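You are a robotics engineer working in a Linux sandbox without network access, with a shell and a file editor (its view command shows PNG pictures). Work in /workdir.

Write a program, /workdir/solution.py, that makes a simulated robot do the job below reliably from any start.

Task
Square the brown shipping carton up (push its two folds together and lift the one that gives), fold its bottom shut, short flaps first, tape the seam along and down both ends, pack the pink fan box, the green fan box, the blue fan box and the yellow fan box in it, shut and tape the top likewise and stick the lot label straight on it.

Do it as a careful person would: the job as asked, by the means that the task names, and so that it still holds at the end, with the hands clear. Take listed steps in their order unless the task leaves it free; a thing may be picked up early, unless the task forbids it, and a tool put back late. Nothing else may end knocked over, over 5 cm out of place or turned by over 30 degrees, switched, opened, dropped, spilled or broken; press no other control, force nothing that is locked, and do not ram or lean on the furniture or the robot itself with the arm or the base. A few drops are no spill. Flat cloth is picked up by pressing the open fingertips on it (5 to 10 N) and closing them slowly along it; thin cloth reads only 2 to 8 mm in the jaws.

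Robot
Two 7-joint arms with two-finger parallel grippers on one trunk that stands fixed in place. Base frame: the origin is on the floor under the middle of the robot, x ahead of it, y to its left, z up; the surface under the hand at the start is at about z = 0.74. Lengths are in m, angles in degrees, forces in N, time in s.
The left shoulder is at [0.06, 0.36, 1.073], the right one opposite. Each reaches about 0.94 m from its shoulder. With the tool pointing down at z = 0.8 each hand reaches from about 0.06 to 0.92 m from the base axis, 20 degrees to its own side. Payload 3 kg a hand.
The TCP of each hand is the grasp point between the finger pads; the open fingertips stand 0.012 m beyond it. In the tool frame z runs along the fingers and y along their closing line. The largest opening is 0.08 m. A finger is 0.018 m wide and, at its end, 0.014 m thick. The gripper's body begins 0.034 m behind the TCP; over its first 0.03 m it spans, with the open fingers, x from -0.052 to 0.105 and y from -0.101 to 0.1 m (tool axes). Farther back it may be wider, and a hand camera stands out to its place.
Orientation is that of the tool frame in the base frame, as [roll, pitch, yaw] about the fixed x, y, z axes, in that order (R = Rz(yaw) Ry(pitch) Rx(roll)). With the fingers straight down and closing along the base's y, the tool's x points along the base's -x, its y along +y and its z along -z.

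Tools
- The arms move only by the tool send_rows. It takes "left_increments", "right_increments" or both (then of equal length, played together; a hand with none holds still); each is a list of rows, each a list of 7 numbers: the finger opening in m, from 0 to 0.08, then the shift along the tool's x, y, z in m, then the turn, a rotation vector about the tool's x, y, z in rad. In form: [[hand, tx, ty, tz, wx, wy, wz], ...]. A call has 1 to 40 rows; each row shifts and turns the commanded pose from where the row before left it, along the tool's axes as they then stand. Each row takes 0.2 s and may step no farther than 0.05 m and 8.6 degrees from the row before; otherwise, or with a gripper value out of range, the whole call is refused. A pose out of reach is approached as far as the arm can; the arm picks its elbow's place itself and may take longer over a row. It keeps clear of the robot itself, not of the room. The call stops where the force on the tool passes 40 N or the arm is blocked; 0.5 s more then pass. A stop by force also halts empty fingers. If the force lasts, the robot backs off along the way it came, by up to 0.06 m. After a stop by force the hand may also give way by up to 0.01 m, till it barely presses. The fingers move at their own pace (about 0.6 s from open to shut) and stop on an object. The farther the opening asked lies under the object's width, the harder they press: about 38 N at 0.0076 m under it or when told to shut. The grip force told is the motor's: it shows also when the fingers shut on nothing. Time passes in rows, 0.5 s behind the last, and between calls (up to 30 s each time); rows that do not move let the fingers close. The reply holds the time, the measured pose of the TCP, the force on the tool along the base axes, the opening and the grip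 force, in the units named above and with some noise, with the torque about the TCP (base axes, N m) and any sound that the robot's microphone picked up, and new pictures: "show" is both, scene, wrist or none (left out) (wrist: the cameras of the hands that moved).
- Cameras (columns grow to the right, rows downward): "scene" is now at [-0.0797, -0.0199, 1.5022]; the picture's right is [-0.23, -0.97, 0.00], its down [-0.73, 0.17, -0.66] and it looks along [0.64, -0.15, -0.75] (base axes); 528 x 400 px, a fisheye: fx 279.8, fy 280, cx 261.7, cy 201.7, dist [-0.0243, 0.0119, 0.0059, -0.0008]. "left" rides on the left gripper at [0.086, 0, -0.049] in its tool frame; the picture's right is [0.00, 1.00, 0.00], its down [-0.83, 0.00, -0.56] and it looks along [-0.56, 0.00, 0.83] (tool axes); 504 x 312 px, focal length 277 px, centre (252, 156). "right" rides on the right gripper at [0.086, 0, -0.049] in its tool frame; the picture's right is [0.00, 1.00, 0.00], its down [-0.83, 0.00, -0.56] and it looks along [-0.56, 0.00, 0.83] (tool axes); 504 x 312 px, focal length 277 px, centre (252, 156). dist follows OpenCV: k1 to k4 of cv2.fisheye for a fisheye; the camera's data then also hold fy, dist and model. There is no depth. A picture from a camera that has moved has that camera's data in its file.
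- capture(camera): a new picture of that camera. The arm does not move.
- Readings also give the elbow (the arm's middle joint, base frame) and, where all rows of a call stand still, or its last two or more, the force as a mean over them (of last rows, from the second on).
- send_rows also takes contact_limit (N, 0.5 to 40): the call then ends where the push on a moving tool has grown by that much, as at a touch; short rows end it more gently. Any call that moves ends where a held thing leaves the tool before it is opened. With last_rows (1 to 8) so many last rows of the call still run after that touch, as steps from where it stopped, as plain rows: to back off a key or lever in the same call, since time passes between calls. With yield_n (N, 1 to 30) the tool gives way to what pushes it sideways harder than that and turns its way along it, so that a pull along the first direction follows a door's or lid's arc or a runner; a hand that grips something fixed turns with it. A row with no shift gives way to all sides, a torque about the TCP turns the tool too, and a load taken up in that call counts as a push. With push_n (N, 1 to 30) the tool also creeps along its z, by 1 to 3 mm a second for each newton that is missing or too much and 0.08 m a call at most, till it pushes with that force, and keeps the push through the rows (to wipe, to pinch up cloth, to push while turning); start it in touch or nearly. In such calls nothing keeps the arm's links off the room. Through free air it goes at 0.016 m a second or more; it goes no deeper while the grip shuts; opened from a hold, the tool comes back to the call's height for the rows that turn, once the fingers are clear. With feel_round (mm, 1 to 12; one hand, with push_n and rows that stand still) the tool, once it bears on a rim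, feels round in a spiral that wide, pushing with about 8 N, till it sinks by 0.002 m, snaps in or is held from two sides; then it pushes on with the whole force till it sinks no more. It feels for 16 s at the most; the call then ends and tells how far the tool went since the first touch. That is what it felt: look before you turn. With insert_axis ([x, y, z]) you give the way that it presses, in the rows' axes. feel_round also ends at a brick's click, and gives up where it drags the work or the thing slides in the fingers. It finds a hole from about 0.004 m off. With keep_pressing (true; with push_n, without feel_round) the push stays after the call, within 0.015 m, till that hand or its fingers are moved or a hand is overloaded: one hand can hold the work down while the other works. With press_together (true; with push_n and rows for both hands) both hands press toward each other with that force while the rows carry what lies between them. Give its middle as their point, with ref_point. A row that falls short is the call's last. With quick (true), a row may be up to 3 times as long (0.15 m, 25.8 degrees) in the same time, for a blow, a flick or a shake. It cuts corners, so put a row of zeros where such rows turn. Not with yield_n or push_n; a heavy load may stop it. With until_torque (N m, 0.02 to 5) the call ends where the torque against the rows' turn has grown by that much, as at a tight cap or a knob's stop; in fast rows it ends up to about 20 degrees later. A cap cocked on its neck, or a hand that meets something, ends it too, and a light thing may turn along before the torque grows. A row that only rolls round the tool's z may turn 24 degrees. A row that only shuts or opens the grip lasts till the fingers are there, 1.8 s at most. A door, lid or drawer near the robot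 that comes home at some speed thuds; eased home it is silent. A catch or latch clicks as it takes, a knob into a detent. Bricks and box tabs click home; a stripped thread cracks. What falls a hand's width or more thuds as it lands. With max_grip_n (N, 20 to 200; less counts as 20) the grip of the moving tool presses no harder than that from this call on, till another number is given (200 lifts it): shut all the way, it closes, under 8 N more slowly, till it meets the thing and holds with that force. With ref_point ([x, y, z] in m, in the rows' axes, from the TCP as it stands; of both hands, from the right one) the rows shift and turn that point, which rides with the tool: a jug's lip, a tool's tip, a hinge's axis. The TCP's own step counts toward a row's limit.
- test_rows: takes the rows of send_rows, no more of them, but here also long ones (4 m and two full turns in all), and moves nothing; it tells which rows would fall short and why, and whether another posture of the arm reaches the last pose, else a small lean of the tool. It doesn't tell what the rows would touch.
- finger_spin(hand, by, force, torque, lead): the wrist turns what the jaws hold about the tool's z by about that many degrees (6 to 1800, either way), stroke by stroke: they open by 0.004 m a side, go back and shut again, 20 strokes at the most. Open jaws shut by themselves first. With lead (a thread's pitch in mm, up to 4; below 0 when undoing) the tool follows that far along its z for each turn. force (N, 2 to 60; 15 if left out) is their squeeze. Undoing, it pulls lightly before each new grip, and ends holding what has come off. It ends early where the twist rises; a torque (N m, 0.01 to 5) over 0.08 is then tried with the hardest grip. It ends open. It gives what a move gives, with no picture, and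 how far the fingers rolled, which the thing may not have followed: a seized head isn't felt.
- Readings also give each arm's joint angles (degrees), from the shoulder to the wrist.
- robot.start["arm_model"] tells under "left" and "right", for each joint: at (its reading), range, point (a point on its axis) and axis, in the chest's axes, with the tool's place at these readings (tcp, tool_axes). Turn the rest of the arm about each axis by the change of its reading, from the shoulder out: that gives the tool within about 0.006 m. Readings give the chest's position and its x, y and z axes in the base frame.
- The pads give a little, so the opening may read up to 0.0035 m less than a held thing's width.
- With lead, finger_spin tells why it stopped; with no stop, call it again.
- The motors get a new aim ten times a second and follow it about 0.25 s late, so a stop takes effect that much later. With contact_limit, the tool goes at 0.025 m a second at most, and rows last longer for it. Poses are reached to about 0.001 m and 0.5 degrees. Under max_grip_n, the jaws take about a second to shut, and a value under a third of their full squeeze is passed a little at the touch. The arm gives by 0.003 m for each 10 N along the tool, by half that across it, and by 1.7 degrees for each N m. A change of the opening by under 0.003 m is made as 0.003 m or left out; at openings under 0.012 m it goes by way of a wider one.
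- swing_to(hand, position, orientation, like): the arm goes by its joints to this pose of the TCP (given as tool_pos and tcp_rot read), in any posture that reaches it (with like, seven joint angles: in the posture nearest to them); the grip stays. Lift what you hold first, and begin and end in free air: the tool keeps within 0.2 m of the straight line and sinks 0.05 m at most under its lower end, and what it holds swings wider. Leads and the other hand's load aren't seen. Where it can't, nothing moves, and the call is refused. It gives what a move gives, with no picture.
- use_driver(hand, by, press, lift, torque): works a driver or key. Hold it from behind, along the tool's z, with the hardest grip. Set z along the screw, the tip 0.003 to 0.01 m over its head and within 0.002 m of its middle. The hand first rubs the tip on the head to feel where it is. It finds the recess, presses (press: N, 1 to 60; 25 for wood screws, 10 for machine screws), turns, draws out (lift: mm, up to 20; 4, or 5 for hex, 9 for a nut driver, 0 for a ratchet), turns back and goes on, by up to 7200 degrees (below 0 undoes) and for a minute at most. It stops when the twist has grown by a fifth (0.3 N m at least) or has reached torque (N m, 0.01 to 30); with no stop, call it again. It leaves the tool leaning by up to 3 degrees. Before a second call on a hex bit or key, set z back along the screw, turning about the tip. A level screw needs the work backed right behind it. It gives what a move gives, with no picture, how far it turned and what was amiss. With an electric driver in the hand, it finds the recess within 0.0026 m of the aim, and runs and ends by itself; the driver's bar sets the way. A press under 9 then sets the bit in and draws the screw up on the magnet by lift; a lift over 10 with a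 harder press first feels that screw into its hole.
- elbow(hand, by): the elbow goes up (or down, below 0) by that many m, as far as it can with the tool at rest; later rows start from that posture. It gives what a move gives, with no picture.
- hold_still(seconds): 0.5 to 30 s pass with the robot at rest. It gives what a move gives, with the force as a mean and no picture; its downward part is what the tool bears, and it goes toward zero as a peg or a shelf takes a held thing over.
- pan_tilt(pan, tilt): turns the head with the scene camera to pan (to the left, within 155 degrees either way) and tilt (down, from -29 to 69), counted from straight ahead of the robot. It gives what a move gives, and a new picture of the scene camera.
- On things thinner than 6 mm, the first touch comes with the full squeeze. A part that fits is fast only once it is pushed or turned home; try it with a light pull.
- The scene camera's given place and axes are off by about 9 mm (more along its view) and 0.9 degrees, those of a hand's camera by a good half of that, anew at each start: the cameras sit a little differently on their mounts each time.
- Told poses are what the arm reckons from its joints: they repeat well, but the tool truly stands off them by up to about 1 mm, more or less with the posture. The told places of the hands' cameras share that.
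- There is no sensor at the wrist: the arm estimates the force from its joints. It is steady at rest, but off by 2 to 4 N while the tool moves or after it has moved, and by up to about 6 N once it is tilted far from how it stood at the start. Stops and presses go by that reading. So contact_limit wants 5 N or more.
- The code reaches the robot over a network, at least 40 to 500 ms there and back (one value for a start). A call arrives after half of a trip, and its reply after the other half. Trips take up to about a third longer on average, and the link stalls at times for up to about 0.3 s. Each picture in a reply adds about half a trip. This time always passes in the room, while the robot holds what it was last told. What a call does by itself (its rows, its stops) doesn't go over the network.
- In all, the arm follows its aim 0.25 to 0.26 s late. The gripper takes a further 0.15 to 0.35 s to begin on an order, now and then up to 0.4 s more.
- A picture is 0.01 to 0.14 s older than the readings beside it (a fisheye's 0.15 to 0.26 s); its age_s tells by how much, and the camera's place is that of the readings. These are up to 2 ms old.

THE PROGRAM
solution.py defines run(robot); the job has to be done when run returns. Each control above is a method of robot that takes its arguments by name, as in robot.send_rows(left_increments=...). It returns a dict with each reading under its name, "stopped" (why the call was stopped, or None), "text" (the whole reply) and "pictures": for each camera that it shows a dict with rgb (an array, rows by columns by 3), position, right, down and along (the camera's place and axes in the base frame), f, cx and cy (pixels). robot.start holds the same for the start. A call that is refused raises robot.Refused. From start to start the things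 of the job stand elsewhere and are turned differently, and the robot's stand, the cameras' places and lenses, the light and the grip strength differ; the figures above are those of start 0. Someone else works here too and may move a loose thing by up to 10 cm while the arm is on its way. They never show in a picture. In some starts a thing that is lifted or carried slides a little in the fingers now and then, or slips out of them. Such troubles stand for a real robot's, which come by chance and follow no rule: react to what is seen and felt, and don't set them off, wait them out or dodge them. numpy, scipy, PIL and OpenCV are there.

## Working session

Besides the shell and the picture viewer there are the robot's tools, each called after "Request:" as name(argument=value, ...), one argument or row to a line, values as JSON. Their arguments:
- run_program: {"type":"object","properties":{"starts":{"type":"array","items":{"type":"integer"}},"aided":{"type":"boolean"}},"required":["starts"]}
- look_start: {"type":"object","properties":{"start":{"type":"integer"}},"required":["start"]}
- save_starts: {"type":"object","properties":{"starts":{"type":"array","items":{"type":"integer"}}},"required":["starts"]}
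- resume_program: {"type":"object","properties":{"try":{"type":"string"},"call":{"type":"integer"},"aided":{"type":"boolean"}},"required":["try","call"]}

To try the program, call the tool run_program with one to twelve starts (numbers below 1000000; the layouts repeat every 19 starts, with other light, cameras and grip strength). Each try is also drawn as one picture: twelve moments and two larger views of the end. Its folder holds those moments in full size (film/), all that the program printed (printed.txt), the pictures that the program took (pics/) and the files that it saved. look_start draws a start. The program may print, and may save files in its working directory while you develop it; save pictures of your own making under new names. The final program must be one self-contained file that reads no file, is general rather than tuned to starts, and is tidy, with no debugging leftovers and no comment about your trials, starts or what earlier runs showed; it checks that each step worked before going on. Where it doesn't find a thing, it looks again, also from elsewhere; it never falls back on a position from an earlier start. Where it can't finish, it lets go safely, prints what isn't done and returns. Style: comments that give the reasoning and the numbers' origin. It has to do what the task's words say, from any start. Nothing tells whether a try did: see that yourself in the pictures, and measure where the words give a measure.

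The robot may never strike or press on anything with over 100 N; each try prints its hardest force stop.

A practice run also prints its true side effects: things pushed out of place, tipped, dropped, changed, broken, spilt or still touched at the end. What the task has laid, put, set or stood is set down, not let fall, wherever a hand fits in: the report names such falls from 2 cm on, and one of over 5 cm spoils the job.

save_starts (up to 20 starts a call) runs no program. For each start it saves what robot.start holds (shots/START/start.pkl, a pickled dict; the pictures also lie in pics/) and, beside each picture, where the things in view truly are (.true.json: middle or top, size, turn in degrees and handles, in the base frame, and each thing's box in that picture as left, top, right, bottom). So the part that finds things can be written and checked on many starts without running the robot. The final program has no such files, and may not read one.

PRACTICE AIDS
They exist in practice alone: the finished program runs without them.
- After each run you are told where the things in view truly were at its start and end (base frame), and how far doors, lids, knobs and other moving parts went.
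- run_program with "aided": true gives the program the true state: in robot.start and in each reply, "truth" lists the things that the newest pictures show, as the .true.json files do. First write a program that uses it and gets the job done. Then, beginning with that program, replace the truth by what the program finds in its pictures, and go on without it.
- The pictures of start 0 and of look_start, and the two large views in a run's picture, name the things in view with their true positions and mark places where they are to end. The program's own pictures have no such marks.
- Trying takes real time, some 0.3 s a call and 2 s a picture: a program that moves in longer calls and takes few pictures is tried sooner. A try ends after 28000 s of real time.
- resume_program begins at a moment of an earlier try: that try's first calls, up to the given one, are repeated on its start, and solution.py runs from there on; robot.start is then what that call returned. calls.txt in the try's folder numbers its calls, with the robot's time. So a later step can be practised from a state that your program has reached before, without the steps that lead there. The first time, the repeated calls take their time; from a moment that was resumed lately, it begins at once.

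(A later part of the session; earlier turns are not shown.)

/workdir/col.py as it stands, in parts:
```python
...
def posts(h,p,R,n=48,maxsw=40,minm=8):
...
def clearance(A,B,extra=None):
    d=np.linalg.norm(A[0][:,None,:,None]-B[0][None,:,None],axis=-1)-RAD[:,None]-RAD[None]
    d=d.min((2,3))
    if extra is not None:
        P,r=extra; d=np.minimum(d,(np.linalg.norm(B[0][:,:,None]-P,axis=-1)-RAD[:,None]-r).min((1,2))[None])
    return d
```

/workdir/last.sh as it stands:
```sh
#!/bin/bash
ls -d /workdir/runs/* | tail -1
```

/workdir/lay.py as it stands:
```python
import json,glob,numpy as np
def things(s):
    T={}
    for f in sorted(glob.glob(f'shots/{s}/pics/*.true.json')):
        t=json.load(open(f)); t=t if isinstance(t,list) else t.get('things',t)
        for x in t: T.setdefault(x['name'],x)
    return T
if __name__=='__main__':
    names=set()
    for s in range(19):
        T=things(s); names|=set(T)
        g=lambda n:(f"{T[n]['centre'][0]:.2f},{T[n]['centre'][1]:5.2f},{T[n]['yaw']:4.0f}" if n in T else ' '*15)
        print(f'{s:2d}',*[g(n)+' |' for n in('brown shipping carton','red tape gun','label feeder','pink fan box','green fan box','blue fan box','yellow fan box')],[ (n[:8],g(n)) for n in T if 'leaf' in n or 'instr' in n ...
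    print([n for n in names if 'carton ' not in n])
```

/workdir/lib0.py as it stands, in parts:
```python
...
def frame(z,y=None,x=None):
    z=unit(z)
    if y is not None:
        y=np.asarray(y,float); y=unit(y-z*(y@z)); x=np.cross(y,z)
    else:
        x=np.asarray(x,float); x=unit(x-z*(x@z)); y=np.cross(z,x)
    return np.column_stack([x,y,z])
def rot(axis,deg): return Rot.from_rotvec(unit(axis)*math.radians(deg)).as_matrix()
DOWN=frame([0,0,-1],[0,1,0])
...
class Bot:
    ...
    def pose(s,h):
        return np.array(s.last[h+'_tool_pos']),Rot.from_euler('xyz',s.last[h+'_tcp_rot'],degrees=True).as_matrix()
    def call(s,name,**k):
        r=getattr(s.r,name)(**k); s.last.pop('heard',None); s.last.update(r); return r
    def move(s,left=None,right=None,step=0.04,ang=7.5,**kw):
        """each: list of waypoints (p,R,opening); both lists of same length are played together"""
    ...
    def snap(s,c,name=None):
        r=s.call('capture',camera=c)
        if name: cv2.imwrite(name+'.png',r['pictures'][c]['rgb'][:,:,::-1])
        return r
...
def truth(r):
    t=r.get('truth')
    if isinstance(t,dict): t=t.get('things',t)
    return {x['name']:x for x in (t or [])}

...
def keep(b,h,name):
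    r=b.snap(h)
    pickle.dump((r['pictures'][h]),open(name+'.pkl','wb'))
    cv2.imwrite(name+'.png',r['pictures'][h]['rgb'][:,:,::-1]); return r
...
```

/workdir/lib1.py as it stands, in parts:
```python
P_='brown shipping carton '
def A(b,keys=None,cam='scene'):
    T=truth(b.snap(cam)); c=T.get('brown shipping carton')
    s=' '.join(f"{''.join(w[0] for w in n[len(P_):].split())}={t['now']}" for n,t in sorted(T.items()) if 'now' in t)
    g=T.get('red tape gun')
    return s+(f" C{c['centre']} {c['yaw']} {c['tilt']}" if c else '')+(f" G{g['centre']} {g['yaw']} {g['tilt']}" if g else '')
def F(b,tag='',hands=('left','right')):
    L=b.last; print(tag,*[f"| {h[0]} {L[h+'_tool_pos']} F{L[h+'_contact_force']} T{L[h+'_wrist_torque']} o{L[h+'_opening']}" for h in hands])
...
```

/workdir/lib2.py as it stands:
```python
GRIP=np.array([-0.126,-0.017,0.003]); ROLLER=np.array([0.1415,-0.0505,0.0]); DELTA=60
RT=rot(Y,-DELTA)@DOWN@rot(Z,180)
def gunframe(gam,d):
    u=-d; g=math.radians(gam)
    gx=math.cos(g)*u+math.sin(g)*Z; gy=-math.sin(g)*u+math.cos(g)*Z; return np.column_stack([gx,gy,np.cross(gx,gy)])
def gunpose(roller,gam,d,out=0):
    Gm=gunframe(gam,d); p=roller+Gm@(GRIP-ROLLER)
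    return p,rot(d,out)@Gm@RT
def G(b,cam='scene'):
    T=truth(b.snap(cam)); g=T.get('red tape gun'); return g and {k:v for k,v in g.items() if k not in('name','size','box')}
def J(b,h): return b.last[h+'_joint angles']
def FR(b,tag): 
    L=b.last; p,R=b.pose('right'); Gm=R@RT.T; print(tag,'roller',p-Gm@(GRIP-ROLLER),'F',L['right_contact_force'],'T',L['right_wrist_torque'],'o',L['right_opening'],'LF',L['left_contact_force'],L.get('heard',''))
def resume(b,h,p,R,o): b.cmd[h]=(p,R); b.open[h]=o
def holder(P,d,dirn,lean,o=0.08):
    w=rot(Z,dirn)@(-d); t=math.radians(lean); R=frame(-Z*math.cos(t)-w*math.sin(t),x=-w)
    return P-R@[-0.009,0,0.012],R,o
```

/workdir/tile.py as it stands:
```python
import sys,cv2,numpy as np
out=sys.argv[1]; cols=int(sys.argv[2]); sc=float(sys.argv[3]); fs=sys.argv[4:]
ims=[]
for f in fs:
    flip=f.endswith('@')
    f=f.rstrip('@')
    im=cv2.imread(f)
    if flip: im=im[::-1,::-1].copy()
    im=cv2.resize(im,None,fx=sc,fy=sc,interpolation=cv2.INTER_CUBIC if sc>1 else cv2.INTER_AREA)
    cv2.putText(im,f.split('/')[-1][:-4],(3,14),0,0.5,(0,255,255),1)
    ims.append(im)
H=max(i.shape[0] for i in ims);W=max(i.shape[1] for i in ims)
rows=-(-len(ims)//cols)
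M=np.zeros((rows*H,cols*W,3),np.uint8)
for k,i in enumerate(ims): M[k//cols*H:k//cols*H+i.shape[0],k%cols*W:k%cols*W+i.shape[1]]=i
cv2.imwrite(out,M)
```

Request:
resume_program(
  try="024_start4",
  call=60,
  aided=true,
)

```text
start 4: the program ran to its end; ended at 184 s after 26 calls; force stops 0; side effects: pk gun is still touched; picture: runs/032_start4/film.png
truly, at the start (base frame, m): brown shipping carton middle [0.545, -0.085, 0.742], turned -90.0 degrees; pink fan box middle [0.51, 0.115, 0.759], turned 0.0 degrees; brown shipping carton inside top [0.5, -0.085, 0.828], turned -90.0 degrees; green fan box middle [0.643, 0.307, 0.759], turned 76.0 degrees; blue fan box middle [0.512, 0.334, 0.759], turned 163.0 degrees; yellow fan box middle [0.744, 0.33, 0.759], turned -110.0 degrees; lot label middle [0.695, 0.13, 0.815], turned -90.0 degrees; brown shipping carton left wall middle [0.545, -0.05, 0.749], turned to 2.0 degrees (shut 90.0, open 0.0); brown shipping carton left bottom flap middle [0.455, -0.05, 0.749], turned to 0.0 degrees (shut 90.0, open 0.0); brown shipping carton front bottom flap middle [0.451, -0.085, 0.742], turned to 0.0 degrees (shut 90.0, open 0.0); brown shipping carton left top flap middle [0.635, -0.05, 0.749], turned to 0.0 degrees (shut 90.0, open 0.0); brown shipping carton back wall middle [0.545, -0.255, 0.752], turned to 178.0 degrees (shut 90.0, open 0.0); brown shipping carton front top flap middle [0.639, -0.085, 0.742], turned to 0.0 degrees (shut 90.0, open 0.0); brown shipping carton back bottom flap middle [0.451, -0.255, 0.752], turned to 0.0 degrees (shut 90.0, open 0.0); brown shipping carton back top flap middle [0.639, -0.255, 0.752], turned to 0.0 degrees (shut 90.0, open 0.0); label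 feeder middle [0.721, 0.13, 0.777], turned -90.0 degrees
truly, at the end (base frame, m): brown shipping carton middle [0.452, -0.162, 0.876], turned -91.0 degrees; pink fan box middle [0.509, 0.121, 0.759], turned 3.0 degrees; green fan box middle [0.643, 0.307, 0.759], turned 76.0 degrees; blue fan box middle [0.512, 0.334, 0.759], turned 163.0 degrees; yellow fan box middle [0.744, 0.33, 0.759], turned -110.0 degrees; lot label middle [0.695, 0.13, 0.815], turned -90.0 degrees; brown shipping carton front bottom flap middle [0.48, -0.162, 0.96], turned to 40.6 degrees (shut 90.0, open 0.0); brown shipping carton back bottom flap middle [0.598, -0.164, 0.96], turned to 39.9 degrees (shut 90.0, open 0.0); red tape gun middle [0.733, -0.486, 0.974], turned 10.0 degrees; brown shipping carton left bottom flap middle [0.54, -0.084, 0.922], turned to 91.1 degrees (shut 90.0, open 0.0); brown shipping carton right bottom flap middle [0.538, -0.242, 0.922], turned to 91.4 degrees (shut 90.0, open 0.0); brown shipping carton left wall middle [0.541, -0.041, 0.876], turned to 89.9 degrees (shut 90.0, open 0.0); brown shipping carton right wall middle [0.538, -0.285, 0.876], turned to 89.9 degrees (shut 90.0, open 0.0); brown shipping carton back wall middle [0.626, -0.164, 0.876], turned to 90.1 degrees (shut 90.0, open 0.0); brown shipping carton front top flap middle [0.453, -0.162, 0.783], turned to 1.3 degrees (shut 90.0, open 0.0); brown shipping carton left top flap middle [0.541, -0.041, 0.787], turned to 0.0 degrees (shut 90.0, open 0.0)
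truly, parts that move: brown shipping carton left wall turns from 90 (shut) to 0 (open) degrees: 2 at the start, 2 to 89.9 on the way, 89.9 at the end; brown shipping carton left bottom flap turns from 90 (shut) to 0 (open) degrees: 0 at the start, 0 to 91.1 on the way, 91.1 at the end; brown shipping carton front bottom flap turns from 90 (shut) to 0 (open) degrees: 0 at the start, 0 to 40.6 on the way, 40.6 at the end; brown shipping carton left top flap turns from 90 (shut) to 0 (open) degrees: 0 at the start, 0 to 0 on the way, 0 at the end; brown shipping carton back wall turns from 90 (shut) to 0 (open) degrees: 178 at the start, 90.1 to 178 on the way, 90.1 at the end; brown shipping carton front top flap turns from 90 (shut) to 0 (open) degrees: 0 at the start, 0 to 1.3 on the way, 1.3 at the end; brown shipping carton back bottom flap turns from 90 (shut) to 0 (open) degrees: 0 at the start, 0 to 39.9 on the way, 39.9 at the end; brown shipping carton back top flap turns from 90 (shut) to 0 (open) degrees: 0 at the start, 0 to 0.3 on the way, 0.3 at the end
[-20.9, 2.3, -4.3, 147.4, 0.5, 30.0, -35.9]
pre | r [0.466, -0.5515, 0.7695] F[0.9, 0.0, -0.5] T[-0.12, 0.0, 0.12] o0.0501
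grip t 160.3 | l [0.4714, -0.1616, 1.05] [-179.8, 25.0, 179.6] F[-0.1, 1.6, -1.5] o0.0599 g0.0 | r [0.4659, -0.5511, 0.7697] [180.0, 0.2, -169.6] F[-0.6, 1.5, 2.8] o0.0221 g16.8
5 | r [0.4695, -0.5511, 0.7934] F[1.8, -0.4, -3.6] T[-0.06, 0.3, -0.17] o0.0221
{'centre': [0.592, -0.512, 0.781], 'yaw': 10.0, 'tilt': 5, 'foot_top_z': [0.739, 0.824], 'handles': [[0.504, -0.545, 0.789]]}
15 | r [0.4829, -0.5482, 0.8417] F[-0.2, 0.0, -2.2] T[0.0, 0.11, -0.11] o0.0221
{'centre': [0.602, -0.51, 0.807], 'yaw': 10.0, 'tilt': 15, 'foot_top_z': [0.737, 0.876], 'handles': [[0.516, -0.542, 0.832]]}
30 | r [0.5172, -0.5419, 0.9082] F[0.2, 0.1, -2.5] T[-0.16, 0.36, -0.06] o0.0221
{'centre': [0.623, -0.505, 0.84], 'yaw': 10.0, 'tilt': 31, 'foot_top_z': [0.736, 0.944], 'handles': [[0.547, -0.536, 0.888]]}
45 | r [0.5673, -0.5323, 0.9617] F[-0.4, -0.9, -1.7] T[0.01, 0.41, -0.07] o0.0221
{'centre': [0.651, -0.5, 0.866], 'yaw': 10.0, 'tilt': 46, 'foot_top_z': [0.735, 0.998], 'handles': [[0.591, -0.528, 0.934]]}
60 | r [0.6294, -0.5214, 1.0003] F[0.4, -1.7, -4.5] T[0.02, 0.43, 0.05] o0.0221
{'centre': [0.683, -0.495, 0.883], 'yaw': 10.0, 'tilt': 63, 'foot_top_z': [0.734, 1.033], 'handles': [[0.644, -0.519, 0.966]]}
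75 | r [0.6992, -0.5085, 1.0218] F[-0.3, 0.1, -4.9] T[0.05, 0.18, 0.11] o0.0221
{'centre': [0.734, -0.485, 0.895], 'yaw': 10.0, 'tilt': 72, 'foot_top_z': [0.74, 1.05], 'handles': [[0.709, -0.507, 0.984]]}
tight t 181.0 | l [0.4715, -0.1616, 1.05] [-179.8, 25.0, 179.6] F[0.4, 1.5, -2.0] o0.0599 g0.0 | r [0.6992, -0.5087, 1.0214] [-179.9, -0.2, -169.7] F[-0.2, 0.2, -5.2] o0.0221 g42.9
up | r [0.699, -0.509, 1.1017] F[0.1, 0.6, -4.0] T[0.02, 0.17, -0.02] o0.0221
{'centre': [0.733, -0.486, 0.975], 'yaw': 10.0, 'tilt': 72, 'foot_top_z': [0.819, 1.13], 'handles': [[0.708, -0.508, 1.064]]}
[-13.0, 18.4, -0.1, 89.3, -0.2, 72.5, -23.3]
```

```bash
cd /workdir && d=$(./last.sh) && python3 tile.py v/a.png 3 1 $d/pre.png $d/grip.png $d/r45.png $d/r60.png $d/up.png $d/ups.png
```

```text
(no output)
```

View /workdir/v/a.png

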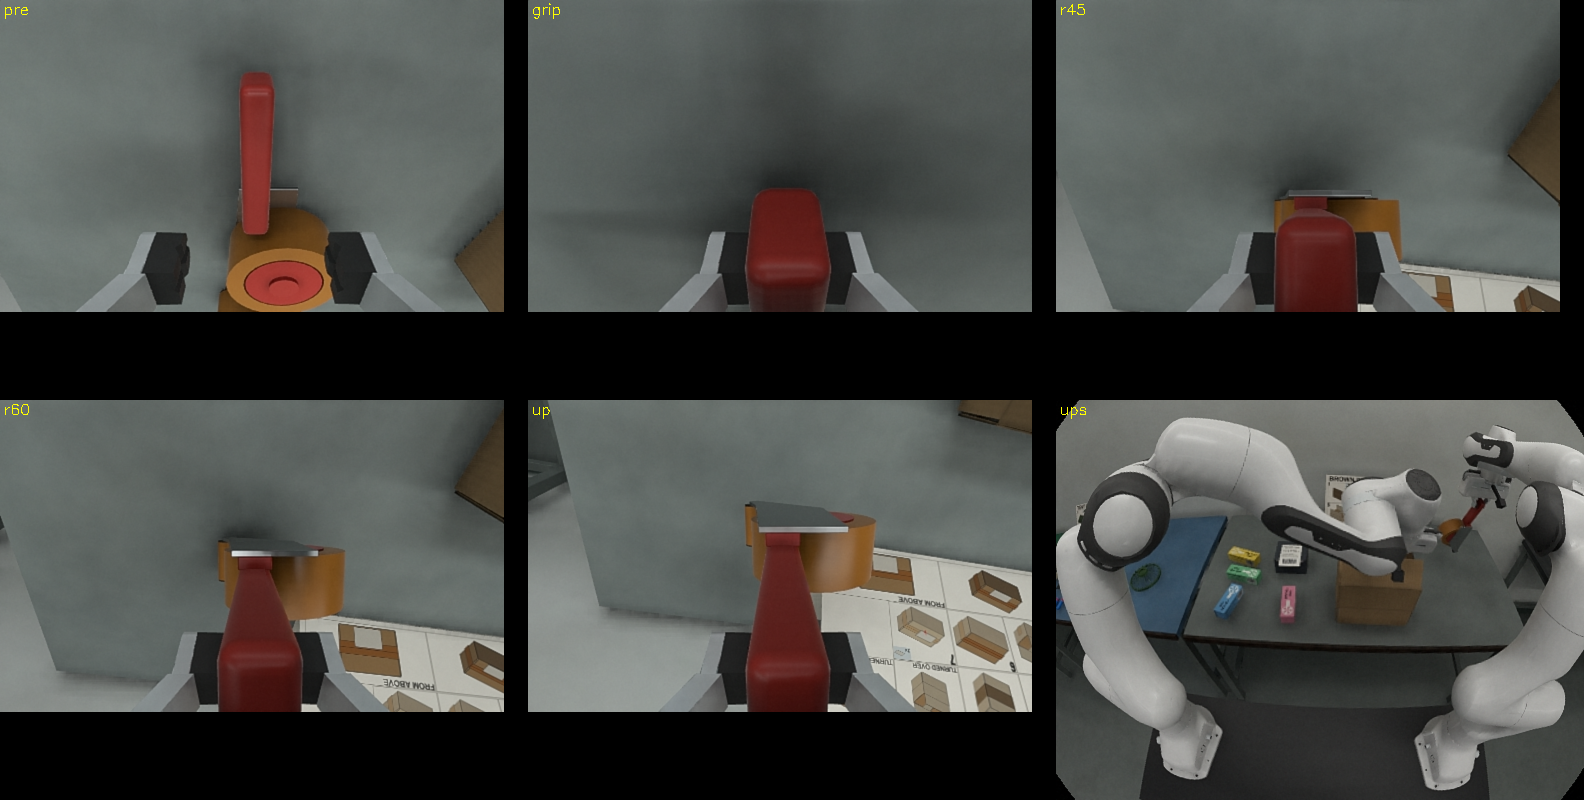

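```bash
cd /workdir && cat > k10.py <<'EOF'
from col import *
exec(open('lib0.py').read()); exec(open('lib2.py').read())
GRIP=np.array([-0.130,-0.017,0])
def gp(roller,gam,d,dl):
    Gm=gunframe(gam,d); return roller+Gm@(GRIP-ROLLER),Gm@rot(Y,-dl)@DOWN,Gm
def gunpts(roller,Gm):
    P=np.array([[.032,.008,0],[.12,-.03,0],[-.05,-.017,0],[-.1,-.017,0]]); return (P-ROLLER)@Gm.T+roller,np.array([.06,.035,.022,.022])
def holder2(P,d,dirn,lean,flip):
    w=rot(Z,dirn)@(-d); t=math.radians(lean); R=frame(-Z*math.cos(t)-w*math.sin(t),x=(w if flip else -w))
    return P-R@[0,0,0.012],R
for c,top in (([0.54,-0.2],0.93),([0.47,-0.25],0.93),([0.6,-0.2],0.93),([0.54,-0.2],0.845),([0.6,-0.2],0.845)):
  C=np.array([*c,top]); d=-Y
  for dl in (55,65,75):
    S=[(-.135,-.06,280),(-.135,.01,280),(-0.09,.012,280)]
    Rs=[]
    for e,h,g in S:
        ro=C+d*e+Z*h; p,R,Gm=gp(ro,g,d,dl); Rs.append((posts('right',p,R,maxsw=25),gunpts(ro,Gm)))
    fw=gp(C+d*.135-Z*.06,312,d,dl); fw=posts('right',fw[0],fw[1],maxsw=30)
    s=f'{c} {top} d{dl} m{[None if r[0] is None else int(r[0][1].max()) for r in Rs]} far {None if fw is None else int(fw[1].max())} |'
    if any(r[0] is None for r in Rs): print(s); continue
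    for eh,dirn,lean,flip in ((.05,72,48,0),(.05,90,30,1),(.05,90,20,1),(.05,60,45,0),(.05,90,45,0),(.08,90,35,0)):
        L=posts('left',*holder2(C+d*eh,d,dirn,lean,flip),maxsw=35)
        if L is None: s+='   --   '; continue
        cl=[clearance(r[0],L,r[1]) for r in Rs]
        s+=f' {min(np.median(x) for x in cl)*100:3.0f}/{min(x.max() for x in cl)*100:3.0f}'
    print(s)
EOF
python3 k10.py
```

```text
[0.54, -0.2] 0.93 d55 m[38, 25, 30] far 42 |   1/  1   1/  2  -1/  2  -2/  0   3/  3   3/  5
[0.54, -0.2] 0.93 d65 m[47, 36, 40] far 50 |   1/  1  -1/  2  -1/  2  -2/  0   3/  3   2/  4
[0.54, -0.2] 0.93 d75 m[56, 45, 49] far 59 |   1/  1  -2/  2  -2/  2  -2/  0   1/  3   0/  3
[0.47, -0.25] 0.93 d55 m[59, 49, 52] far 52 |   1/  1   0/  2  -2/ -1  -2/ -0   3/  3   2/  4
[0.47, -0.25] 0.93 d65 m[64, 56, 58] far 59 |   1/  1  -1/  2  -2/ -1  -2/ -0   2/  3   1/  2
[0.47, -0.25] 0.93 d75 m[56, 63, 64] far 64 |   0/  1  -3/ -0  -3/ -2  -2/ -0   1/  3  -1/  1
[0.6, -0.2] 0.93 d55 m[17, None, None] far 22 |
[0.6, -0.2] 0.93 d65 m[30, 15, 20] far 34 |   1/  1   2/  3  -0/  2  -1/  0   3/  3   3/  5
[0.6, -0.2] 0.93 d75 m[42, 29, 34] far 45 |   1/  1  -0/  3  -1/  2  -1/  0   2/  3   2/  5
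[0.54, -0.2] 0.845 d55 m[48, 40, 44] far 48 |   1/  1   1/  2  -2/  1  -2/  0   3/  3   3/  5
[0.54, -0.2] 0.845 d65 m[57, 49, 53] far 57 |   1/  1  -1/  2  -3/  1  -2/  0   3/  3   1/  4
[0.54, -0.2] 0.845 d75 m[64, 58, 61] far 64 |  -0/  0  -2/  1  -3/ -1  -2/  0   2/  3   0/  3
[0.6, -0.2] 0.845 d55 m[30, 20, 25] far 31 |   1/  1   1/  2  -1/  2  -1/  0   3/  3   4/  5
[0.6, -0.2] 0.845 d65 m[41, 33, 37] far 42 |   1/  1   0/  2  -1/  2  -1/  0   3/  3   2/  4
[0.6, -0.2] 0.845 d75 m[51, 44, 47] far 52 |   1/  1  -1/  1  -2/  2  -1/  0   2/  3   1/  3
```

```bash
cd /workdir && cat > k11.py <<'EOF'
exec(open('k10.py').read().split('for c,top')[0])
names='ua1 ua2 ua3 elb fa1 fa2 fa3 fa4 fa5 w1 W h25 h20 h15 h11 b1 b2 b3 b4 b5 cam'.split()
def who(A,B):
    d=np.linalg.norm(A[0][:,None,:,None]-B[0][None,:,None],axis=-1)-RAD[:,None]-RAD[None]
    i,j=A[2].argmin(),B[2].argmin(); k=np.unravel_index(d[i,j].argmin(),d.shape[2:]); return f'{d[i,j].min()*100:3.0f}({d.min((2,3)).max()*100:2.0f}) {names[k[0]]:>3}-{names[k[1]]:3}'
for c,top in (([0.54,-0.2],0.93),([0.47,-0.25],0.93),([0.54,-0.2],0.845),([0.58,-0.25],0.845)):
  C=np.array([*c,top]); d=-Y
  for dl in (60,70):
    ro=C+d*-.135-Z*.06; p,R,Gm=gp(ro,280,d,dl); Rr=posts('right',p,R,maxsw=25); gpn=gunpts(ro,Gm)
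    s=f'{c} {top} d{dl}|'
    for eh,dirn,lean,flip in ((.05,72,48,0),(.05,60,40,0),(.05,45,30,0),(.05,0,0,0),(.05,70,25,1),(.08,60,25,1),(.08,45,15,1),(.09,0,0,0)):
        L=posts('left',*holder2(C+d*eh,d,dirn,lean,flip),maxsw=35)
        s+=' '+('--'.ljust(15) if L is None else who(Rr,L))
    print(s)
EOF
python3 k11.py
```

```text
[0.54, -0.2] 0.93 d60|   1( 8) cam-fa5   1( 8) cam-fa5   3( 3) cam-h25  -3(-2)  b1-w1    0( 6) cam-fa5   1( 6) cam-fa5   1( 2) cam-fa5 --             
[0.54, -0.2] 0.93 d70|  -1( 6) cam-fa5  -0( 7) cam-fa5   2( 2) cam-h25  -3(-2)  b1-w1   -1( 5) cam-fa5  -0( 4) cam-fa5   0( 2) cam-fa5 --             
[0.47, -0.25] 0.93 d60|   1( 5) cam-fa5  -0( 8) cam-fa5   3( 3)  b5-fa5  -4(-3)  b1-w1   -1( 5) cam-fa5   0( 5) cam-fa5   0( 2)  b2-w1  --             
[0.47, -0.25] 0.93 d70|  -1( 3) cam-fa5  -2( 7) cam-fa5   2( 2) cam-h25  -4(-3)  b1-w1   -2( 4) cam-fa5  -1( 3) cam-fa5   0( 2)  b2-w1  --             
[0.54, -0.2] 0.845 d60|   2( 3) cam-fa5  -3( 8) cam-fa5   3( 3) cam-h25  -3(-1)  b1-w1   -1( 6) cam-fa5  -1( 6) cam-fa5   0( 2) cam-fa5 --             
[0.54, -0.2] 0.845 d70|   0( 1) cam-fa5  -4( 7) cam-fa5   2( 2) cam-h25  -3(-2)  b1-w1   -2( 4) cam-fa5  -2( 5) cam-fa5  -1( 2) cam-fa5 --             
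[0.58, -0.25] 0.845 d60|   2( 6) cam-fa5   1( 8) cam-fa5   3( 3) cam-h25 --                2( 5) cam-fa5 --              --              --             
[0.58, -0.25] 0.845 d70|   0( 5) cam-fa5  -0( 7) cam-fa5   2( 2) cam-h25 --                1( 4) cam-fa5 --              --              --             
```

```bash
cd /workdir && cat > k12.py <<'EOF'
exec(open('k11.py').read().split('for c,top in')[0])
for c,top in (([0.54,-0.2],0.93),([0.47,-0.25],0.93),([0.54,-0.2],0.845),([0.58,-0.25],0.845)):
  C=np.array([*c,top])
  for az in (255,240,225):
    d=rot(Z,az)@X; dl=65
    ro=C+d*-.135-Z*.06; p,R,Gm=gp(ro,280,d,dl); Rr=posts('right',p,R,maxsw=25); gpn=gunpts(ro,Gm)
    m=[]
    for e,h,g in ((-.135,-.06,280),(-.135,.01,280),(.135,.01,312),(.135,-.06,312),(.19,-.06,312)):
        r=posts('right',*gp(C+d*e+Z*h,g,d,dl)[:2],maxsw=30); m.append(None if r is None else int(r[1].max()))
    s=f'{c} {top} az{az} {m}|'
    if Rr is None: print(s); continue
    for eh,dirn,lean,flip in ((.05,72,40,0),(.05,60,40,0),(.05,45,30,0),(.05,0,0,0),(.05,70,25,1),(.05,45,20,1)):
        L=posts('left',*holder2(C+d*eh,d,dirn,lean,flip),maxsw=35)
        s+=' '+('--'.ljust(15) if L is None else who(Rr,L))
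    print(s)
EOF
python3 k12.py
```

```text
[0.54, -0.2] 0.93 az255 [46, 35, 63, 58, 61]|   1(10) cam-fa5   4( 8) cam-fa5   3( 3) cam-h25  -1(-0)  b1-w1    3( 6) cam-fa5   1( 1)  b1-h25
[0.54, -0.2] 0.93 az240 [47, 37, 45, 38, 40]|   7(10) cam-fa5   8( 8) cam-h25   3( 3) cam-h25   1( 1)  b1-w1    6( 6)  b1-h20   1( 1)  b1-h25
[0.54, -0.2] 0.93 az225 [50, 40, 26, 19, 20]|  10(10) cam-h25   8( 8) cam-h25   3( 3) cam-h25   1( 1)  b1-h25   6( 6)  b1-h20   1( 1)  b1-h25
[0.47, -0.25] 0.93 az255 [64, 56, 59, 53, 59]|  -0(10) cam-fa5   1( 8) cam-fa5   3( 3) cam-h25  -2(-0)  b1-w1    2( 6) cam-fa5   1( 1)  b1-h25
[0.47, -0.25] 0.93 az240 [64, 56, 44, 35, 39]|   3(10) cam-fa5   8( 8) cam-h25   3( 3) cam-h25  -0( 1)  b1-w1    6( 6)  b1-h20   1( 1)  b1-h25
[0.47, -0.25] 0.93 az225 [63, 59, 29, 19, 22]|  10(10) cam-h25   8( 8) cam-h25   3( 3) cam-h25   1( 1)  b1-h25   6( 6)  b1-h20   1( 1)  b1-h25
[0.54, -0.2] 0.845 az255 [56, 48, 57, 51, 56]|  -1(10) cam-fa5  -1( 8) cam-fa5   3( 3) cam-h25  -2( 1) cam-fa5   1( 6) cam-fa5   1( 1)  b1-h25
[0.54, -0.2] 0.845 az240 [56, 49, 36, 32, 33]|   1(10) cam-fa5   8( 8) cam-h25   3( 3) cam-h25   0( 1) cam-fa5   6( 6)  b1-h20   1( 1)  b1-h25
[0.54, -0.2] 0.845 az225 [58, 51, 17, 11, 12]|   1(10)  b1-w1    8( 8) cam-h25   3( 3) cam-h25   1( 1)  b1-h25   6( 6)  b1-h20   1( 1)  b1-h25
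[0.58, -0.25] 0.845 az255 [49, 41, 62, 64, 61]|   2(10) cam-fa5   6( 8) cam-fa5   3( 3) cam-h25 --                4( 6) cam-fa5   1( 1)  b1-h25
[0.58, -0.25] 0.845 az240 [49, 41, 47, 43, 45]|   9(10) cam-fa5   8( 8) cam-h25   3( 3) cam-h25 --                6( 6)  b1-h20   1( 1)  b1-h25
[0.58, -0.25] 0.845 az225 [50, 43, 28, 23, 24]|  10(10) cam-h25   8( 8) cam-h25   3( 3) cam-h25 --                6( 6)  b1-h20   1( 1)  b1-h25
```

```bash
cd /workdir && python3 lay.py && python3 - <<'EOF'
from lay import *
T=things(0)
for n,t in T.items(): print(t)
EOF
```

```text
 0                 |                 | 0.79,-0.16, -75 | 0.61,-0.12,-167 | 0.51,-0.02,   9 | 0.65, 0.09, 178 | 0.85, 0.09, -49 | []
 1 0.46,-0.14, -88 |                 | 0.70,-0.04, -76 | 0.40, 0.06, 102 | 0.54, 0.06,  -1 | 0.53, 0.20,  21 | 0.72, 0.13,-143 | [('leaflet', '0.89,-0.25, -88')]
 2                 |                 | 0.80, 0.01, -65 | 0.57,-0.05, 172 | 0.56, 0.04, -10 | 0.63, 0.21, -40 | 0.84, 0.19, -49 | [('leaflet', '0.99,-0.40, -90')]
 3                 |                 | 0.71, 0.08, -84 | 0.44, 0.09,   3 | 0.60, 0.10, -99 | 0.51, 0.21, 102 | 0.65, 0.31, 150 | [('leaflet', '0.89,-0.30, -87')]
 4 0.55,-0.09, -90 |                 | 0.72, 0.13, -90 | 0.51, 0.12,   0 | 0.64, 0.31,  76 | 0.51, 0.33, 163 | 0.74, 0.33,-110 | []
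 5 0.68,-0.14,-107 |                 | 0.84, 0.10, -79 | 0.56, 0.05, -16 | 0.67, 0.16,   3 | 0.65, 0.30,  -6 | 0.81, 0.33,-134 | []
 6 0.67,-0.17, -61 |                 | 0.82, 0.07,-115 | 0.65, 0.04,  21 | 0.61, 0.17, 146 | 0.62, 0.34, 123 | 0.86, 0.21,  -4 | []
 7 0.56,-0.31, -83 |                 | 0.77,-0.09, -64 | 0.53,-0.12,   0 | 0.54, 0.02,-157 | 0.56, 0.17,-159 | 0.77, 0.08, -47 | []
 8 0.64,-0.30, -75 | 0.69,-0.68,  -3 |                 | 0.65,-0.11,-179 | 0.51,-0.04, -13 | 0.62, 0.09,-164 | 0.82, 0.07,-160 | []
 9 0.59,-0.14, -90 |                 | 0.77, 0.08, -90 | 0.56, 0.07,   0 | 0.56, 0.14,   2 | 0.56, 0.29,-121 | 0.69, 0.22,  57 | []
10 0.60,-0.27,-100 |                 | 0.80,-0.08,-107 | 0.53,-0.03,   8 | 0.66, 0.00, -80 | 0.56, 0.18, 121 | 0.75, 0.17,-128 | []
11 0.56,-0.14, -72 | 0.60,-0.50,  24 |                 | 0.53, 0.04,  14 | 0.53, 0.17,-177 | 0.54, 0.27,-157 | 0.69, 0.32, -75 | []
12                 |                 | 0.73,-0.06,-118 | 0.44, 0.10, 125 | 0.47,-0.03, -13 | 0.60, 0.22,  -1 | 0.76, 0.13,-173 | []
13 0.59,-0.17, -85 |                 |                 | 0.48, 0.05,   6 | 0.47, 0.14,  -6 | 0.52, 0.29,-111 | 0.70, 0.21,  10 | [('leaflet', '0.90,-0.37, -98')]
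14                 |                 | 0.77, 0.08, -90 | 0.59, 0.06, 149 | 0.80, 0.27, -15 | 0.48, 0.26, -62 | 0.62, 0.31, 162 | [('leaflet', '0.99,-0.25, -90')]
15 0.59,-0.25, -81 |                 |                 | 0.69,-0.04,-171 | 0.69, 0.05,   1 | 0.60, 0.21, 145 | 0.84, 0.18, 107 | []
16                 | 0.50,-0.54,   9 | 0.64, 0.04, -78 | 0.43, 0.01, -11 | 0.47, 0.10,   6 | 0.57, 0.19,-166 | 0.81, 0.13, -78 | []
17 0.63,-0.23, -88 |                 | 0.79,-0.02,-116 | 0.52,-0.00,  30 | 0.58, 0.14,  -2 | 0.63, 0.25, 162 | 0.83, 0.14, -14 | []
18 0.63,-0.18, -60 | 0.69,-0.55,  19 |                 | 0.57, 0.04, -25 | 0.57, 0.19, 179 | 0.60, 0.33, 153 | 0.81, 0.27, -42 | []
['lot label', 'pink fan box', 'blue fan box', 'red tape gun', 'green fan box', 'yellow fan box', 'brown shipping carton', 'label feeder', 'leaflet']
{'name': 'pink fan box', 'centre': [0.613, -0.118, 0.759], 'size': [0.13, 0.045, 0.038], 'yaw': -167.0, 'tilt': 0, 'foot_top_z': [0.74, 0.778], 'box': [0, 0, 73, 108]}
{'name': 'brown shipping carton inside', 'top': [0.474, -0.298, 0.828], 'size': [0.228, 0.158], 'yaw': -88.0}
{'name': 'green fan box', 'centre': [0.51, -0.023, 0.759], 'size': [0.13, 0.045, 0.038], 'yaw': 9.0, 'tilt': 0, 'foot_top_z': [0.74, 0.778]}
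{'name': 'blue fan box', 'centre': [0.646, 0.09, 0.759], 'size': [0.13, 0.045, 0.038], 'yaw': 178.0, 'tilt': 0, 'foot_top_z': [0.74, 0.778], 'box': [193, 0, 247, 133]}
{'name': 'yellow fan box', 'centre': [0.855, 0.087, 0.759], 'size': [0.13, 0.045, 0.038], 'yaw': -49.0, 'tilt': 0, 'foot_top_z': [0.74, 0.778], 'box': [186, 173, 276, 250]}
{'name': 'lot label', 'centre': [0.762, -0.162, 0.815], 'size': [0.076, 0.114, 0.0], 'yaw': -75.0, 'tilt': 0, 'foot_top_z': [0.814, 0.816], 'box': [0, 161, 57, 232]}
{'name': 'brown shipping carton back wall', 'centre': [0.526, -0.466, 0.752], 'moves': 'turns', 'axis': [-1.0, -0.04, 0.0], 'pivot': [0.531, -0.586, 0.75], 'now': 178.0, 'shut_open': [90.0, 0.0]}
{'name': 'brown shipping carton back bottom flap', 'centre': [0.432, -0.47, 0.752], 'handles': [[0.399, -0.511, 0.752]], 'moves': 'turns', 'axis': [0.04, -1.0, 0.0], 'pivot': [0.475, -0.468, 0.752], 'now': 0.0, 'shut_open': [90.0, 0.0]}
{'name': 'brown shipping carton left wall', 'centre': [0.517, -0.261, 0.749], 'moves': 'turns', 'axis': [-1.0, -0.04, 0.0], 'pivot': [0.521, -0.346, 0.75], 'now': 2.0, 'shut_open': [90.0, 0.0]}
{'name': 'brown shipping carton front bottom flap', 'centre': [0.425, -0.3, 0.742], 'handles': [[0.388, -0.263, 0.742]], 'moves': 'turns', 'axis': [-0.04, 1.0, 0.0], 'pivot': [0.468, -0.298, 0.742], 'now': 0.0, 'shut_open': [90.0, 0.0]}
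{'name': 'brown shipping carton left bottom flap', 'centre': [0.427, -0.265, 0.749], 'handles': [[0.394, -0.294, 0.75]], 'moves': 'turns', 'axis': [0.04, -1.0, 0.03], 'pivot': [0.47, -0.263, 0.749], 'now': 0.0, 'shut_open': [90.0, 0.0]}
{'name': 'brown shipping carton back top flap', 'centre': [0.62, -0.462, 0.752], 'handles': [[0.654, -0.46, 0.752]], 'moves': 'turns', 'axis': [-0.04, 1.0, 0.0], 'pivot': [0.576, -0.464, 0.752], 'now': 0.0, 'shut_open': [90.0, 0.0]}
{'name': 'brown shipping carton front top flap', 'centre': [0.612, -0.292, 0.742], 'handles': [[0.647, -0.291, 0.742]], 'moves': 'turns', 'axis': [0.04, -1.0, 0.0], 'pivot': [0.569, -0.294, 0.742], 'now': 0.0, 'shut_open': [90.0, 0.0]}
{'name': 'brown shipping carton left top flap', 'centre': [0.607, -0.257, 0.749], 'handles': [[0.642, -0.256, 0.749]], 'moves': 'turns', 'axis': [-0.04, 1.0, -0.03], 'pivot': [0.564, -0.259, 0.749], 'now': 0.0, 'shut_open': [90.0, 0.0]}
{'name': 'label feeder', 'centre': [0.787, -0.156, 0.777], 'size': [0.12, 0.118, 0.075], 'yaw': -75.0, 'tilt': 0, 'foot_top_z': [0.74, 0.815], 'box': [0, 128, 111, 247]}
```

```bash
cd /workdir && cat > k13.py <<'EOF'
exec(open('k11.py').read().split('for c,top in')[0])
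H=((.05,55,30,1),(.07,55,30,1),(.07,55,25,1),(.07,45,30,1),(.07,65,28,1),(.07,55,35,1))
print(H)
for c,top in (([0.54,-0.2],0.93),([0.47,-0.25],0.93),([0.54,-0.2],0.845),([0.58,-0.25],0.845)):
  C=np.array([*c,top])
  for az in (260,250,240):
    d=rot(Z,az)@X; dl=65
    ro=C+d*-.135-Z*.06; p,R,Gm=gp(ro,280,d,dl); Rr=posts('right',p,R,maxsw=25); gpn=gunpts(ro,Gm)
    s=f'{c} {top} az{az}|'
    for eh,dirn,lean,flip in H:
        L=posts('left',*holder2(C+d*eh,d,dirn,lean,flip),maxsw=35)
        s+=' '+('--'.ljust(15) if L is None else who(Rr,L))
    print(s)
EOF
python3 k13.py
```

```text
((0.05, 55, 30, 1), (0.07, 55, 30, 1), (0.07, 55, 25, 1), (0.07, 45, 30, 1), (0.07, 65, 28, 1), (0.07, 55, 35, 1))
[0.54, -0.2] 0.93 az260|   4( 4) cam-h25   4( 6) cam-fa5   3( 4) cam-fa5   4( 4) cam-h25   2( 7) cam-fa5   4( 6) cam-fa5
[0.54, -0.2] 0.93 az250|   4( 4) cam-h25   6( 6)  b1-h25   4( 4)  b1-h25   4( 4) cam-h25   6( 7) cam-fa5   6( 6) cam-h25
[0.54, -0.2] 0.93 az240|   4( 4) cam-h25   6( 6)  b1-h25   4( 4)  b1-h25   4( 4) cam-h25   7( 7)  b1-h20   6( 6) cam-h25
[0.47, -0.25] 0.93 az260|   3( 4) cam-fa5   3( 6) cam-fa5   2( 4) cam-fa5   4( 4) cam-h25   1( 7) cam-fa5   3( 6) cam-fa5
[0.47, -0.25] 0.93 az250|   4( 4) cam-h25   5( 6) cam-fa5   4( 4)  b1-h25   4( 4) cam-h25   3( 7) cam-fa5   6( 6) cam-h25
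[0.47, -0.25] 0.93 az240|   4( 4) cam-h25   6( 6)  b1-h25   4( 4)  b1-h25   4( 4) cam-h25   6( 7) cam-fa5   6( 6) cam-h25
[0.54, -0.2] 0.845 az260|   4( 4) cam-fa5   3( 6) cam-fa5   3( 4) cam-fa5   4( 4) cam-h25   1( 7) cam-fa5   2( 6) cam-fa5
[0.54, -0.2] 0.845 az250|   4( 4) cam-h25   6( 6)  b1-h25   4( 4)  b1-h25   4( 4) cam-h25   4( 7) cam-fa5   6( 6) cam-h25
[0.54, -0.2] 0.845 az240|   4( 4) cam-h25   6( 6)  b1-h25   4( 4)  b1-h25   4( 4) cam-h25   7( 7)  b1-h20   6( 6) cam-h25
[0.58, -0.25] 0.845 az260|   4( 4) cam-h25   5( 6) cam-fa5   4( 4) cam-fa5   4( 4) cam-h25   4( 7) cam-fa5   6( 6) cam-fa5
[0.58, -0.25] 0.845 az250|   4( 4) cam-h25   6( 6)  b1-h25   4( 4)  b1-h25   4( 4) cam-h25   6( 7) cam-fa5   6( 6) cam-h25
[0.58, -0.25] 0.845 az240|   4( 4) cam-h25   6( 6)  b1-h25   4( 4)  b1-h25   4( 4) cam-h25   7( 7)  b1-h20   6( 6) cam-h25
```

```bash
cd /workdir && cat > lib3.py <<'EOF'
TABLE=0.74
def sind(a): return math.sin(math.radians(a))
def cosd(a): return math.cos(math.radians(a))
def az(a): return np.array([cosd(a),sind(a),0.])
def JJ(b,tag=''): print(tag,'L',np.round(J(b,'left')).astype(int),'R',np.round(J(b,'right')).astype(int),'t',b.last['clock'])
def down(yaw): return rot(Z,yaw)@DOWN
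def end_hand(side,c,e,roll,half,tilt=None):
    n=-side*e; u=rot(e,roll)@Z; t=6*cosd(roll) if tilt is None else tilt
    R=frame(n*cosd(t)-u*sind(t),x=u)
    return c-n*half-R@[0,0,0.012],R,0.016
def ends(b,L,**k): return b.move(left=[end_hand(1,*a) for a in L],right=[end_hand(-1,*a) for a in L],**k)
def turn(b,c0,a0,r0,c1,a1,r1):
    """c0,c1 grip points; a azimuth of e; r roll"""
    e0,e1=az(a0),az(a1); h=0.1178
    hi=lambda c:np.array([c[0],c[1],1.02])
    ends(b,[(hi(c0),e0,r0,0.15),(c0,e0,r0,0.14)]); ends(b,[(c0,e0,r0,0.128)],step=0.01); JJ(b,'near')
    ends(b,[(c0,e0,r0,h)],step=0.003); F(b,'touch')
    ends(b,[(c0+Z*0.02,e0,r0,h)],step=0.01)
    L=[(hi(c0),e0,r0,h)]+[(hi(c0+(c1-c0)*t),az(a0+(a1-a0)*t),r0+(r1-r0)*t,h) for t in np.linspace(0,1,19)[1:]]+[(c1+Z*0.012,e1,r1,h)]
    ends(b,L,step=0.02); F(b,'turned'); JJ(b)
    ends(b,[(c1,e1,r1,h)],step=0.003); F(b,'low')
    ends(b,[(c1,e1,r1,0.13)],step=0.004)
    ends(b,[(c1,e1,r1,0.145),(hi(c1),e1,r1,0.16)])
def carton(b):
    T=truth(b.snap('scene')); g=lambda n:np.array(T[P_+n]['centre']) if P_+n in T else None
    print({n[len(P_):]:(t['centre'],t.get('now')) for n,t in T.items() if P_ in n and 'wall' in n},T.get(P_[:-1],{}).get('centre'),T.get(P_[:-1],{}).get('yaw'))
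def short2(b,C,a,rim,deep):
    e=az(a); f=np.cross(e,Z); R=frame(-Z,y=e)
    def at(s,lat,h): return (np.array([*C[:2],rim+h+0.012])+s*e*(0.122-lat+0.054)+f*0.027,R,0.08)
    def both(L,**k): return b.move(left=[at(1,*a) for a in L],right=[at(-1,*a) for a in L],**k)
    both([(-0.02,0.15),(-0.015,0.07)]); JJ(b,'short')
    both([(0.0,0.07),(0.025,0.063),(0.045,0.048),(0.057,0.025),(0.06,0.002)],step=0.008); F(b,'90')
    P=[(0.06,-0.030),(0.05,-0.033),(0.042,-0.036),(0.036,-0.038)] if deep else [(0.06,-0.03),(0.055,-0.036)]
    both(P,step=0.004); F(b,'deep'); print(A(b))
    b.call('hold_still',seconds=12)
    both(P[::-1][1:]+[(0.06,0.01)],step=0.006); both([(0.06,0.06),(0.03,0.15)]); print(A(b))
def flap_hand(C,a,rim,s,ang,r=0.062,off=0.0,lean=25):
    f=np.cross(az(a),Z); o=np.array([*C[:2],rim])+s*f*0.087
    R=frame(-Z*cosd(lean)-s*f*sind(lean),x=s*f)
    tip=o+(-s*f*sind(ang)+Z*cosd(ang))*r+(s*f*cosd(ang)+Z*sind(ang))*(0.002+off)
    return (tip-R@np.array([-0.009 if ang<90-lean else 0.009,0,0.012]),R,0.06)
up=lambda w,d:(w[0]+d,w[1],w[2])
def long2(b,C,a,rim):
    f=np.cross(az(a),Z); at=lambda s,*k:flap_hand(C,a,rim,s,*k)
    def both(L,**k): return b.move(left=[at(-1,*k) for k in L],right=[at(1,*k) for k in L],**k)
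    p=b.cmd['right'][0]; w=up(at(1,0,0.062,0.02),Z*0.1)
    b.move(left=up(at(-1,0,0.062,0.02),Z*0.1))
    b.move(right=[(p-az(a)*0.05,down(a-90+80)),(np.array([*(C+f*0.15-az(a)*0.1)[:2],w[0][2]]),down(a-90+170)),w]); JJ(b,'long')
    both([(0,0.062,0.02)])
    both([(k,) for k in range(0,61,10)]+[(66,0.047),(75,0.047),(84,0.047)],step=0.008); F(b,'84'); print(A(b))
    b.call('hold_still',seconds=10)
    b.move(left=up(at(-1,84,0.047),Z*0.1-f*0.03),right=up(at(1,84,0.047),Z*0.1+f*0.03),step=0.015); print(A(b))
    p=b.cmd['right'][0]
    b.move(right=[(p-az(a)*0.15+Z*0.05,down(a-90+100)),(np.array([0.5,-0.48,1.1]),down(10))]); JJ(b,'long done')
def hold_pose(C,a,top,h,eh=0.07,dirn=55,lean=30):
    w=az(a+dirn); R=frame(-Z*cosd(lean)-w*sind(lean),x=w)
    return np.array([*C[:2],top+h])-az(a)*eh-R@[0.009,0,0.012],R,0.08
GR=np.array([-0.130,-0.017,0.0])
def gun_pick(b,g0,yaw,pitch=65):
    Gm=rot(Z,yaw); R=Gm@DOWN; h=g0+Gm@GR
    b.move(right=[(h+Z*0.15,R,0.05),(h+Z*0.04,R,0.05)]); b.move(right=(h,R,0.05),step=0.015)
    b.move(right=[(h,R,0.0)]*6,max_grip_n=20)
    nose=g0+Gm@[0.1535,-0.017,-0.029]
    b.move(right=[(nose+rot(Gm@Y,k)@(h-nose),R) for k in np.linspace(0,pitch,14)[1:]],step=0.012)
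    b.move(right=[(None,None,0.0)]*4,max_grip_n=200)
    b.move(right=(b.cmd['right'][0]+Z*0.08,R),step=0.02); F(b,'gun up',['right'])
def gun_state(b):
    """true gun frame in the tool frame"""
    g=G(b); p,R=b.pose('right'); hd=np.array(g['handles'][0]); c=np.array(g['centre']); print(g)
    v=R.T@(c-p); print('centre in tool',v,'delta',np.degrees(np.arctan2(v[2],-v[0])),'r',np.hypot(v[0],v[2]))
    return np.degrees(np.arctan2(v[2],-v[0])),np.hypot(v[0],v[2])
def gpose(roller,gam,d,dl,r=0.130):
    Gm=gunframe(gam,d); return roller+Gm@(np.array([-r,-0.017,0])-ROLLER),Gm@rot(Y,-dl)@DOWN,0.0
def FG(b,tag,C,d,dl,r):
    L=b.last; p,R=b.pose('right'); Gm=R@(rot(Y,-dl)@DOWN).T; ro=p-Gm@(np.array([-r,-0.017,0])-ROLLER)-C; Fo=np.array(L['right_contact_force']); s=np.cross(Z,d)
    print(tag,'roller e,lat,h',np.round([ro@d,ro@s,ro[2]],4),'F',np.round([Fo@d,Fo@s,Fo[2]],1),'T',np.round(np.array(L['right_wrist_torque'])@s,2),'o',L['right_opening'],'LF',L['left_contact_force'],str(L.get('heard',''))[:60])
EOF
cat > e14.py <<'EOF'
def run(robot):
    b=Bot(robot)
    c=np.array([0.541,-0.163,0.8285]); C=np.array([0.52,-0.2,0]); a=70; f=np.cross(az(a),Z)
    b.move(left=end_hand(1,c+Z*0.25,Y,0,0.17,30),right=end_hand(-1,c+Z*0.25,Y,0,0.17,30))
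    # grip 0.024 toward the bottom and 0.03 up; after the turn: 0.024 above the walls' middle and 0.03 beyond
    turn(b,c-X*0.024+Z*0.03,90,0,C+f*0.03+Z*(0.8765+0.024),a,90)
    print(A(b)); carton(b)
    c1=C+Z*1.06
    ends(b,[(c1,az(a),45,0.2,0),(c1+Z*0.05,az(a),0,0.2,30)]); JJ(b)
    short2(b,C,a,0.923,True)
    long2(b,C,a,0.927); carton(b)
    H=lambda h:hold_pose(C,a,0.929,h)
    b.move(left=[H(0.14),H(0.07)]); JJ(b,'hold')
    b.move(left=H(0.005),step=0.008); F(b,'h'); print(A(b))
    b.move(left=H(-0.004),step=0.002); F(b,'h'); print(A(b)); keep(b,'scene','hold'); keep(b,'left','holdl')
    gun_pick(b,np.array([0.589,-0.511,0.769]),10); gun_state(b); keep(b,'right','gun')
EOF
cat lib0.py lib1.py lib2.py lib3.py e14.py > solution.py
```

```text
(no output)
```

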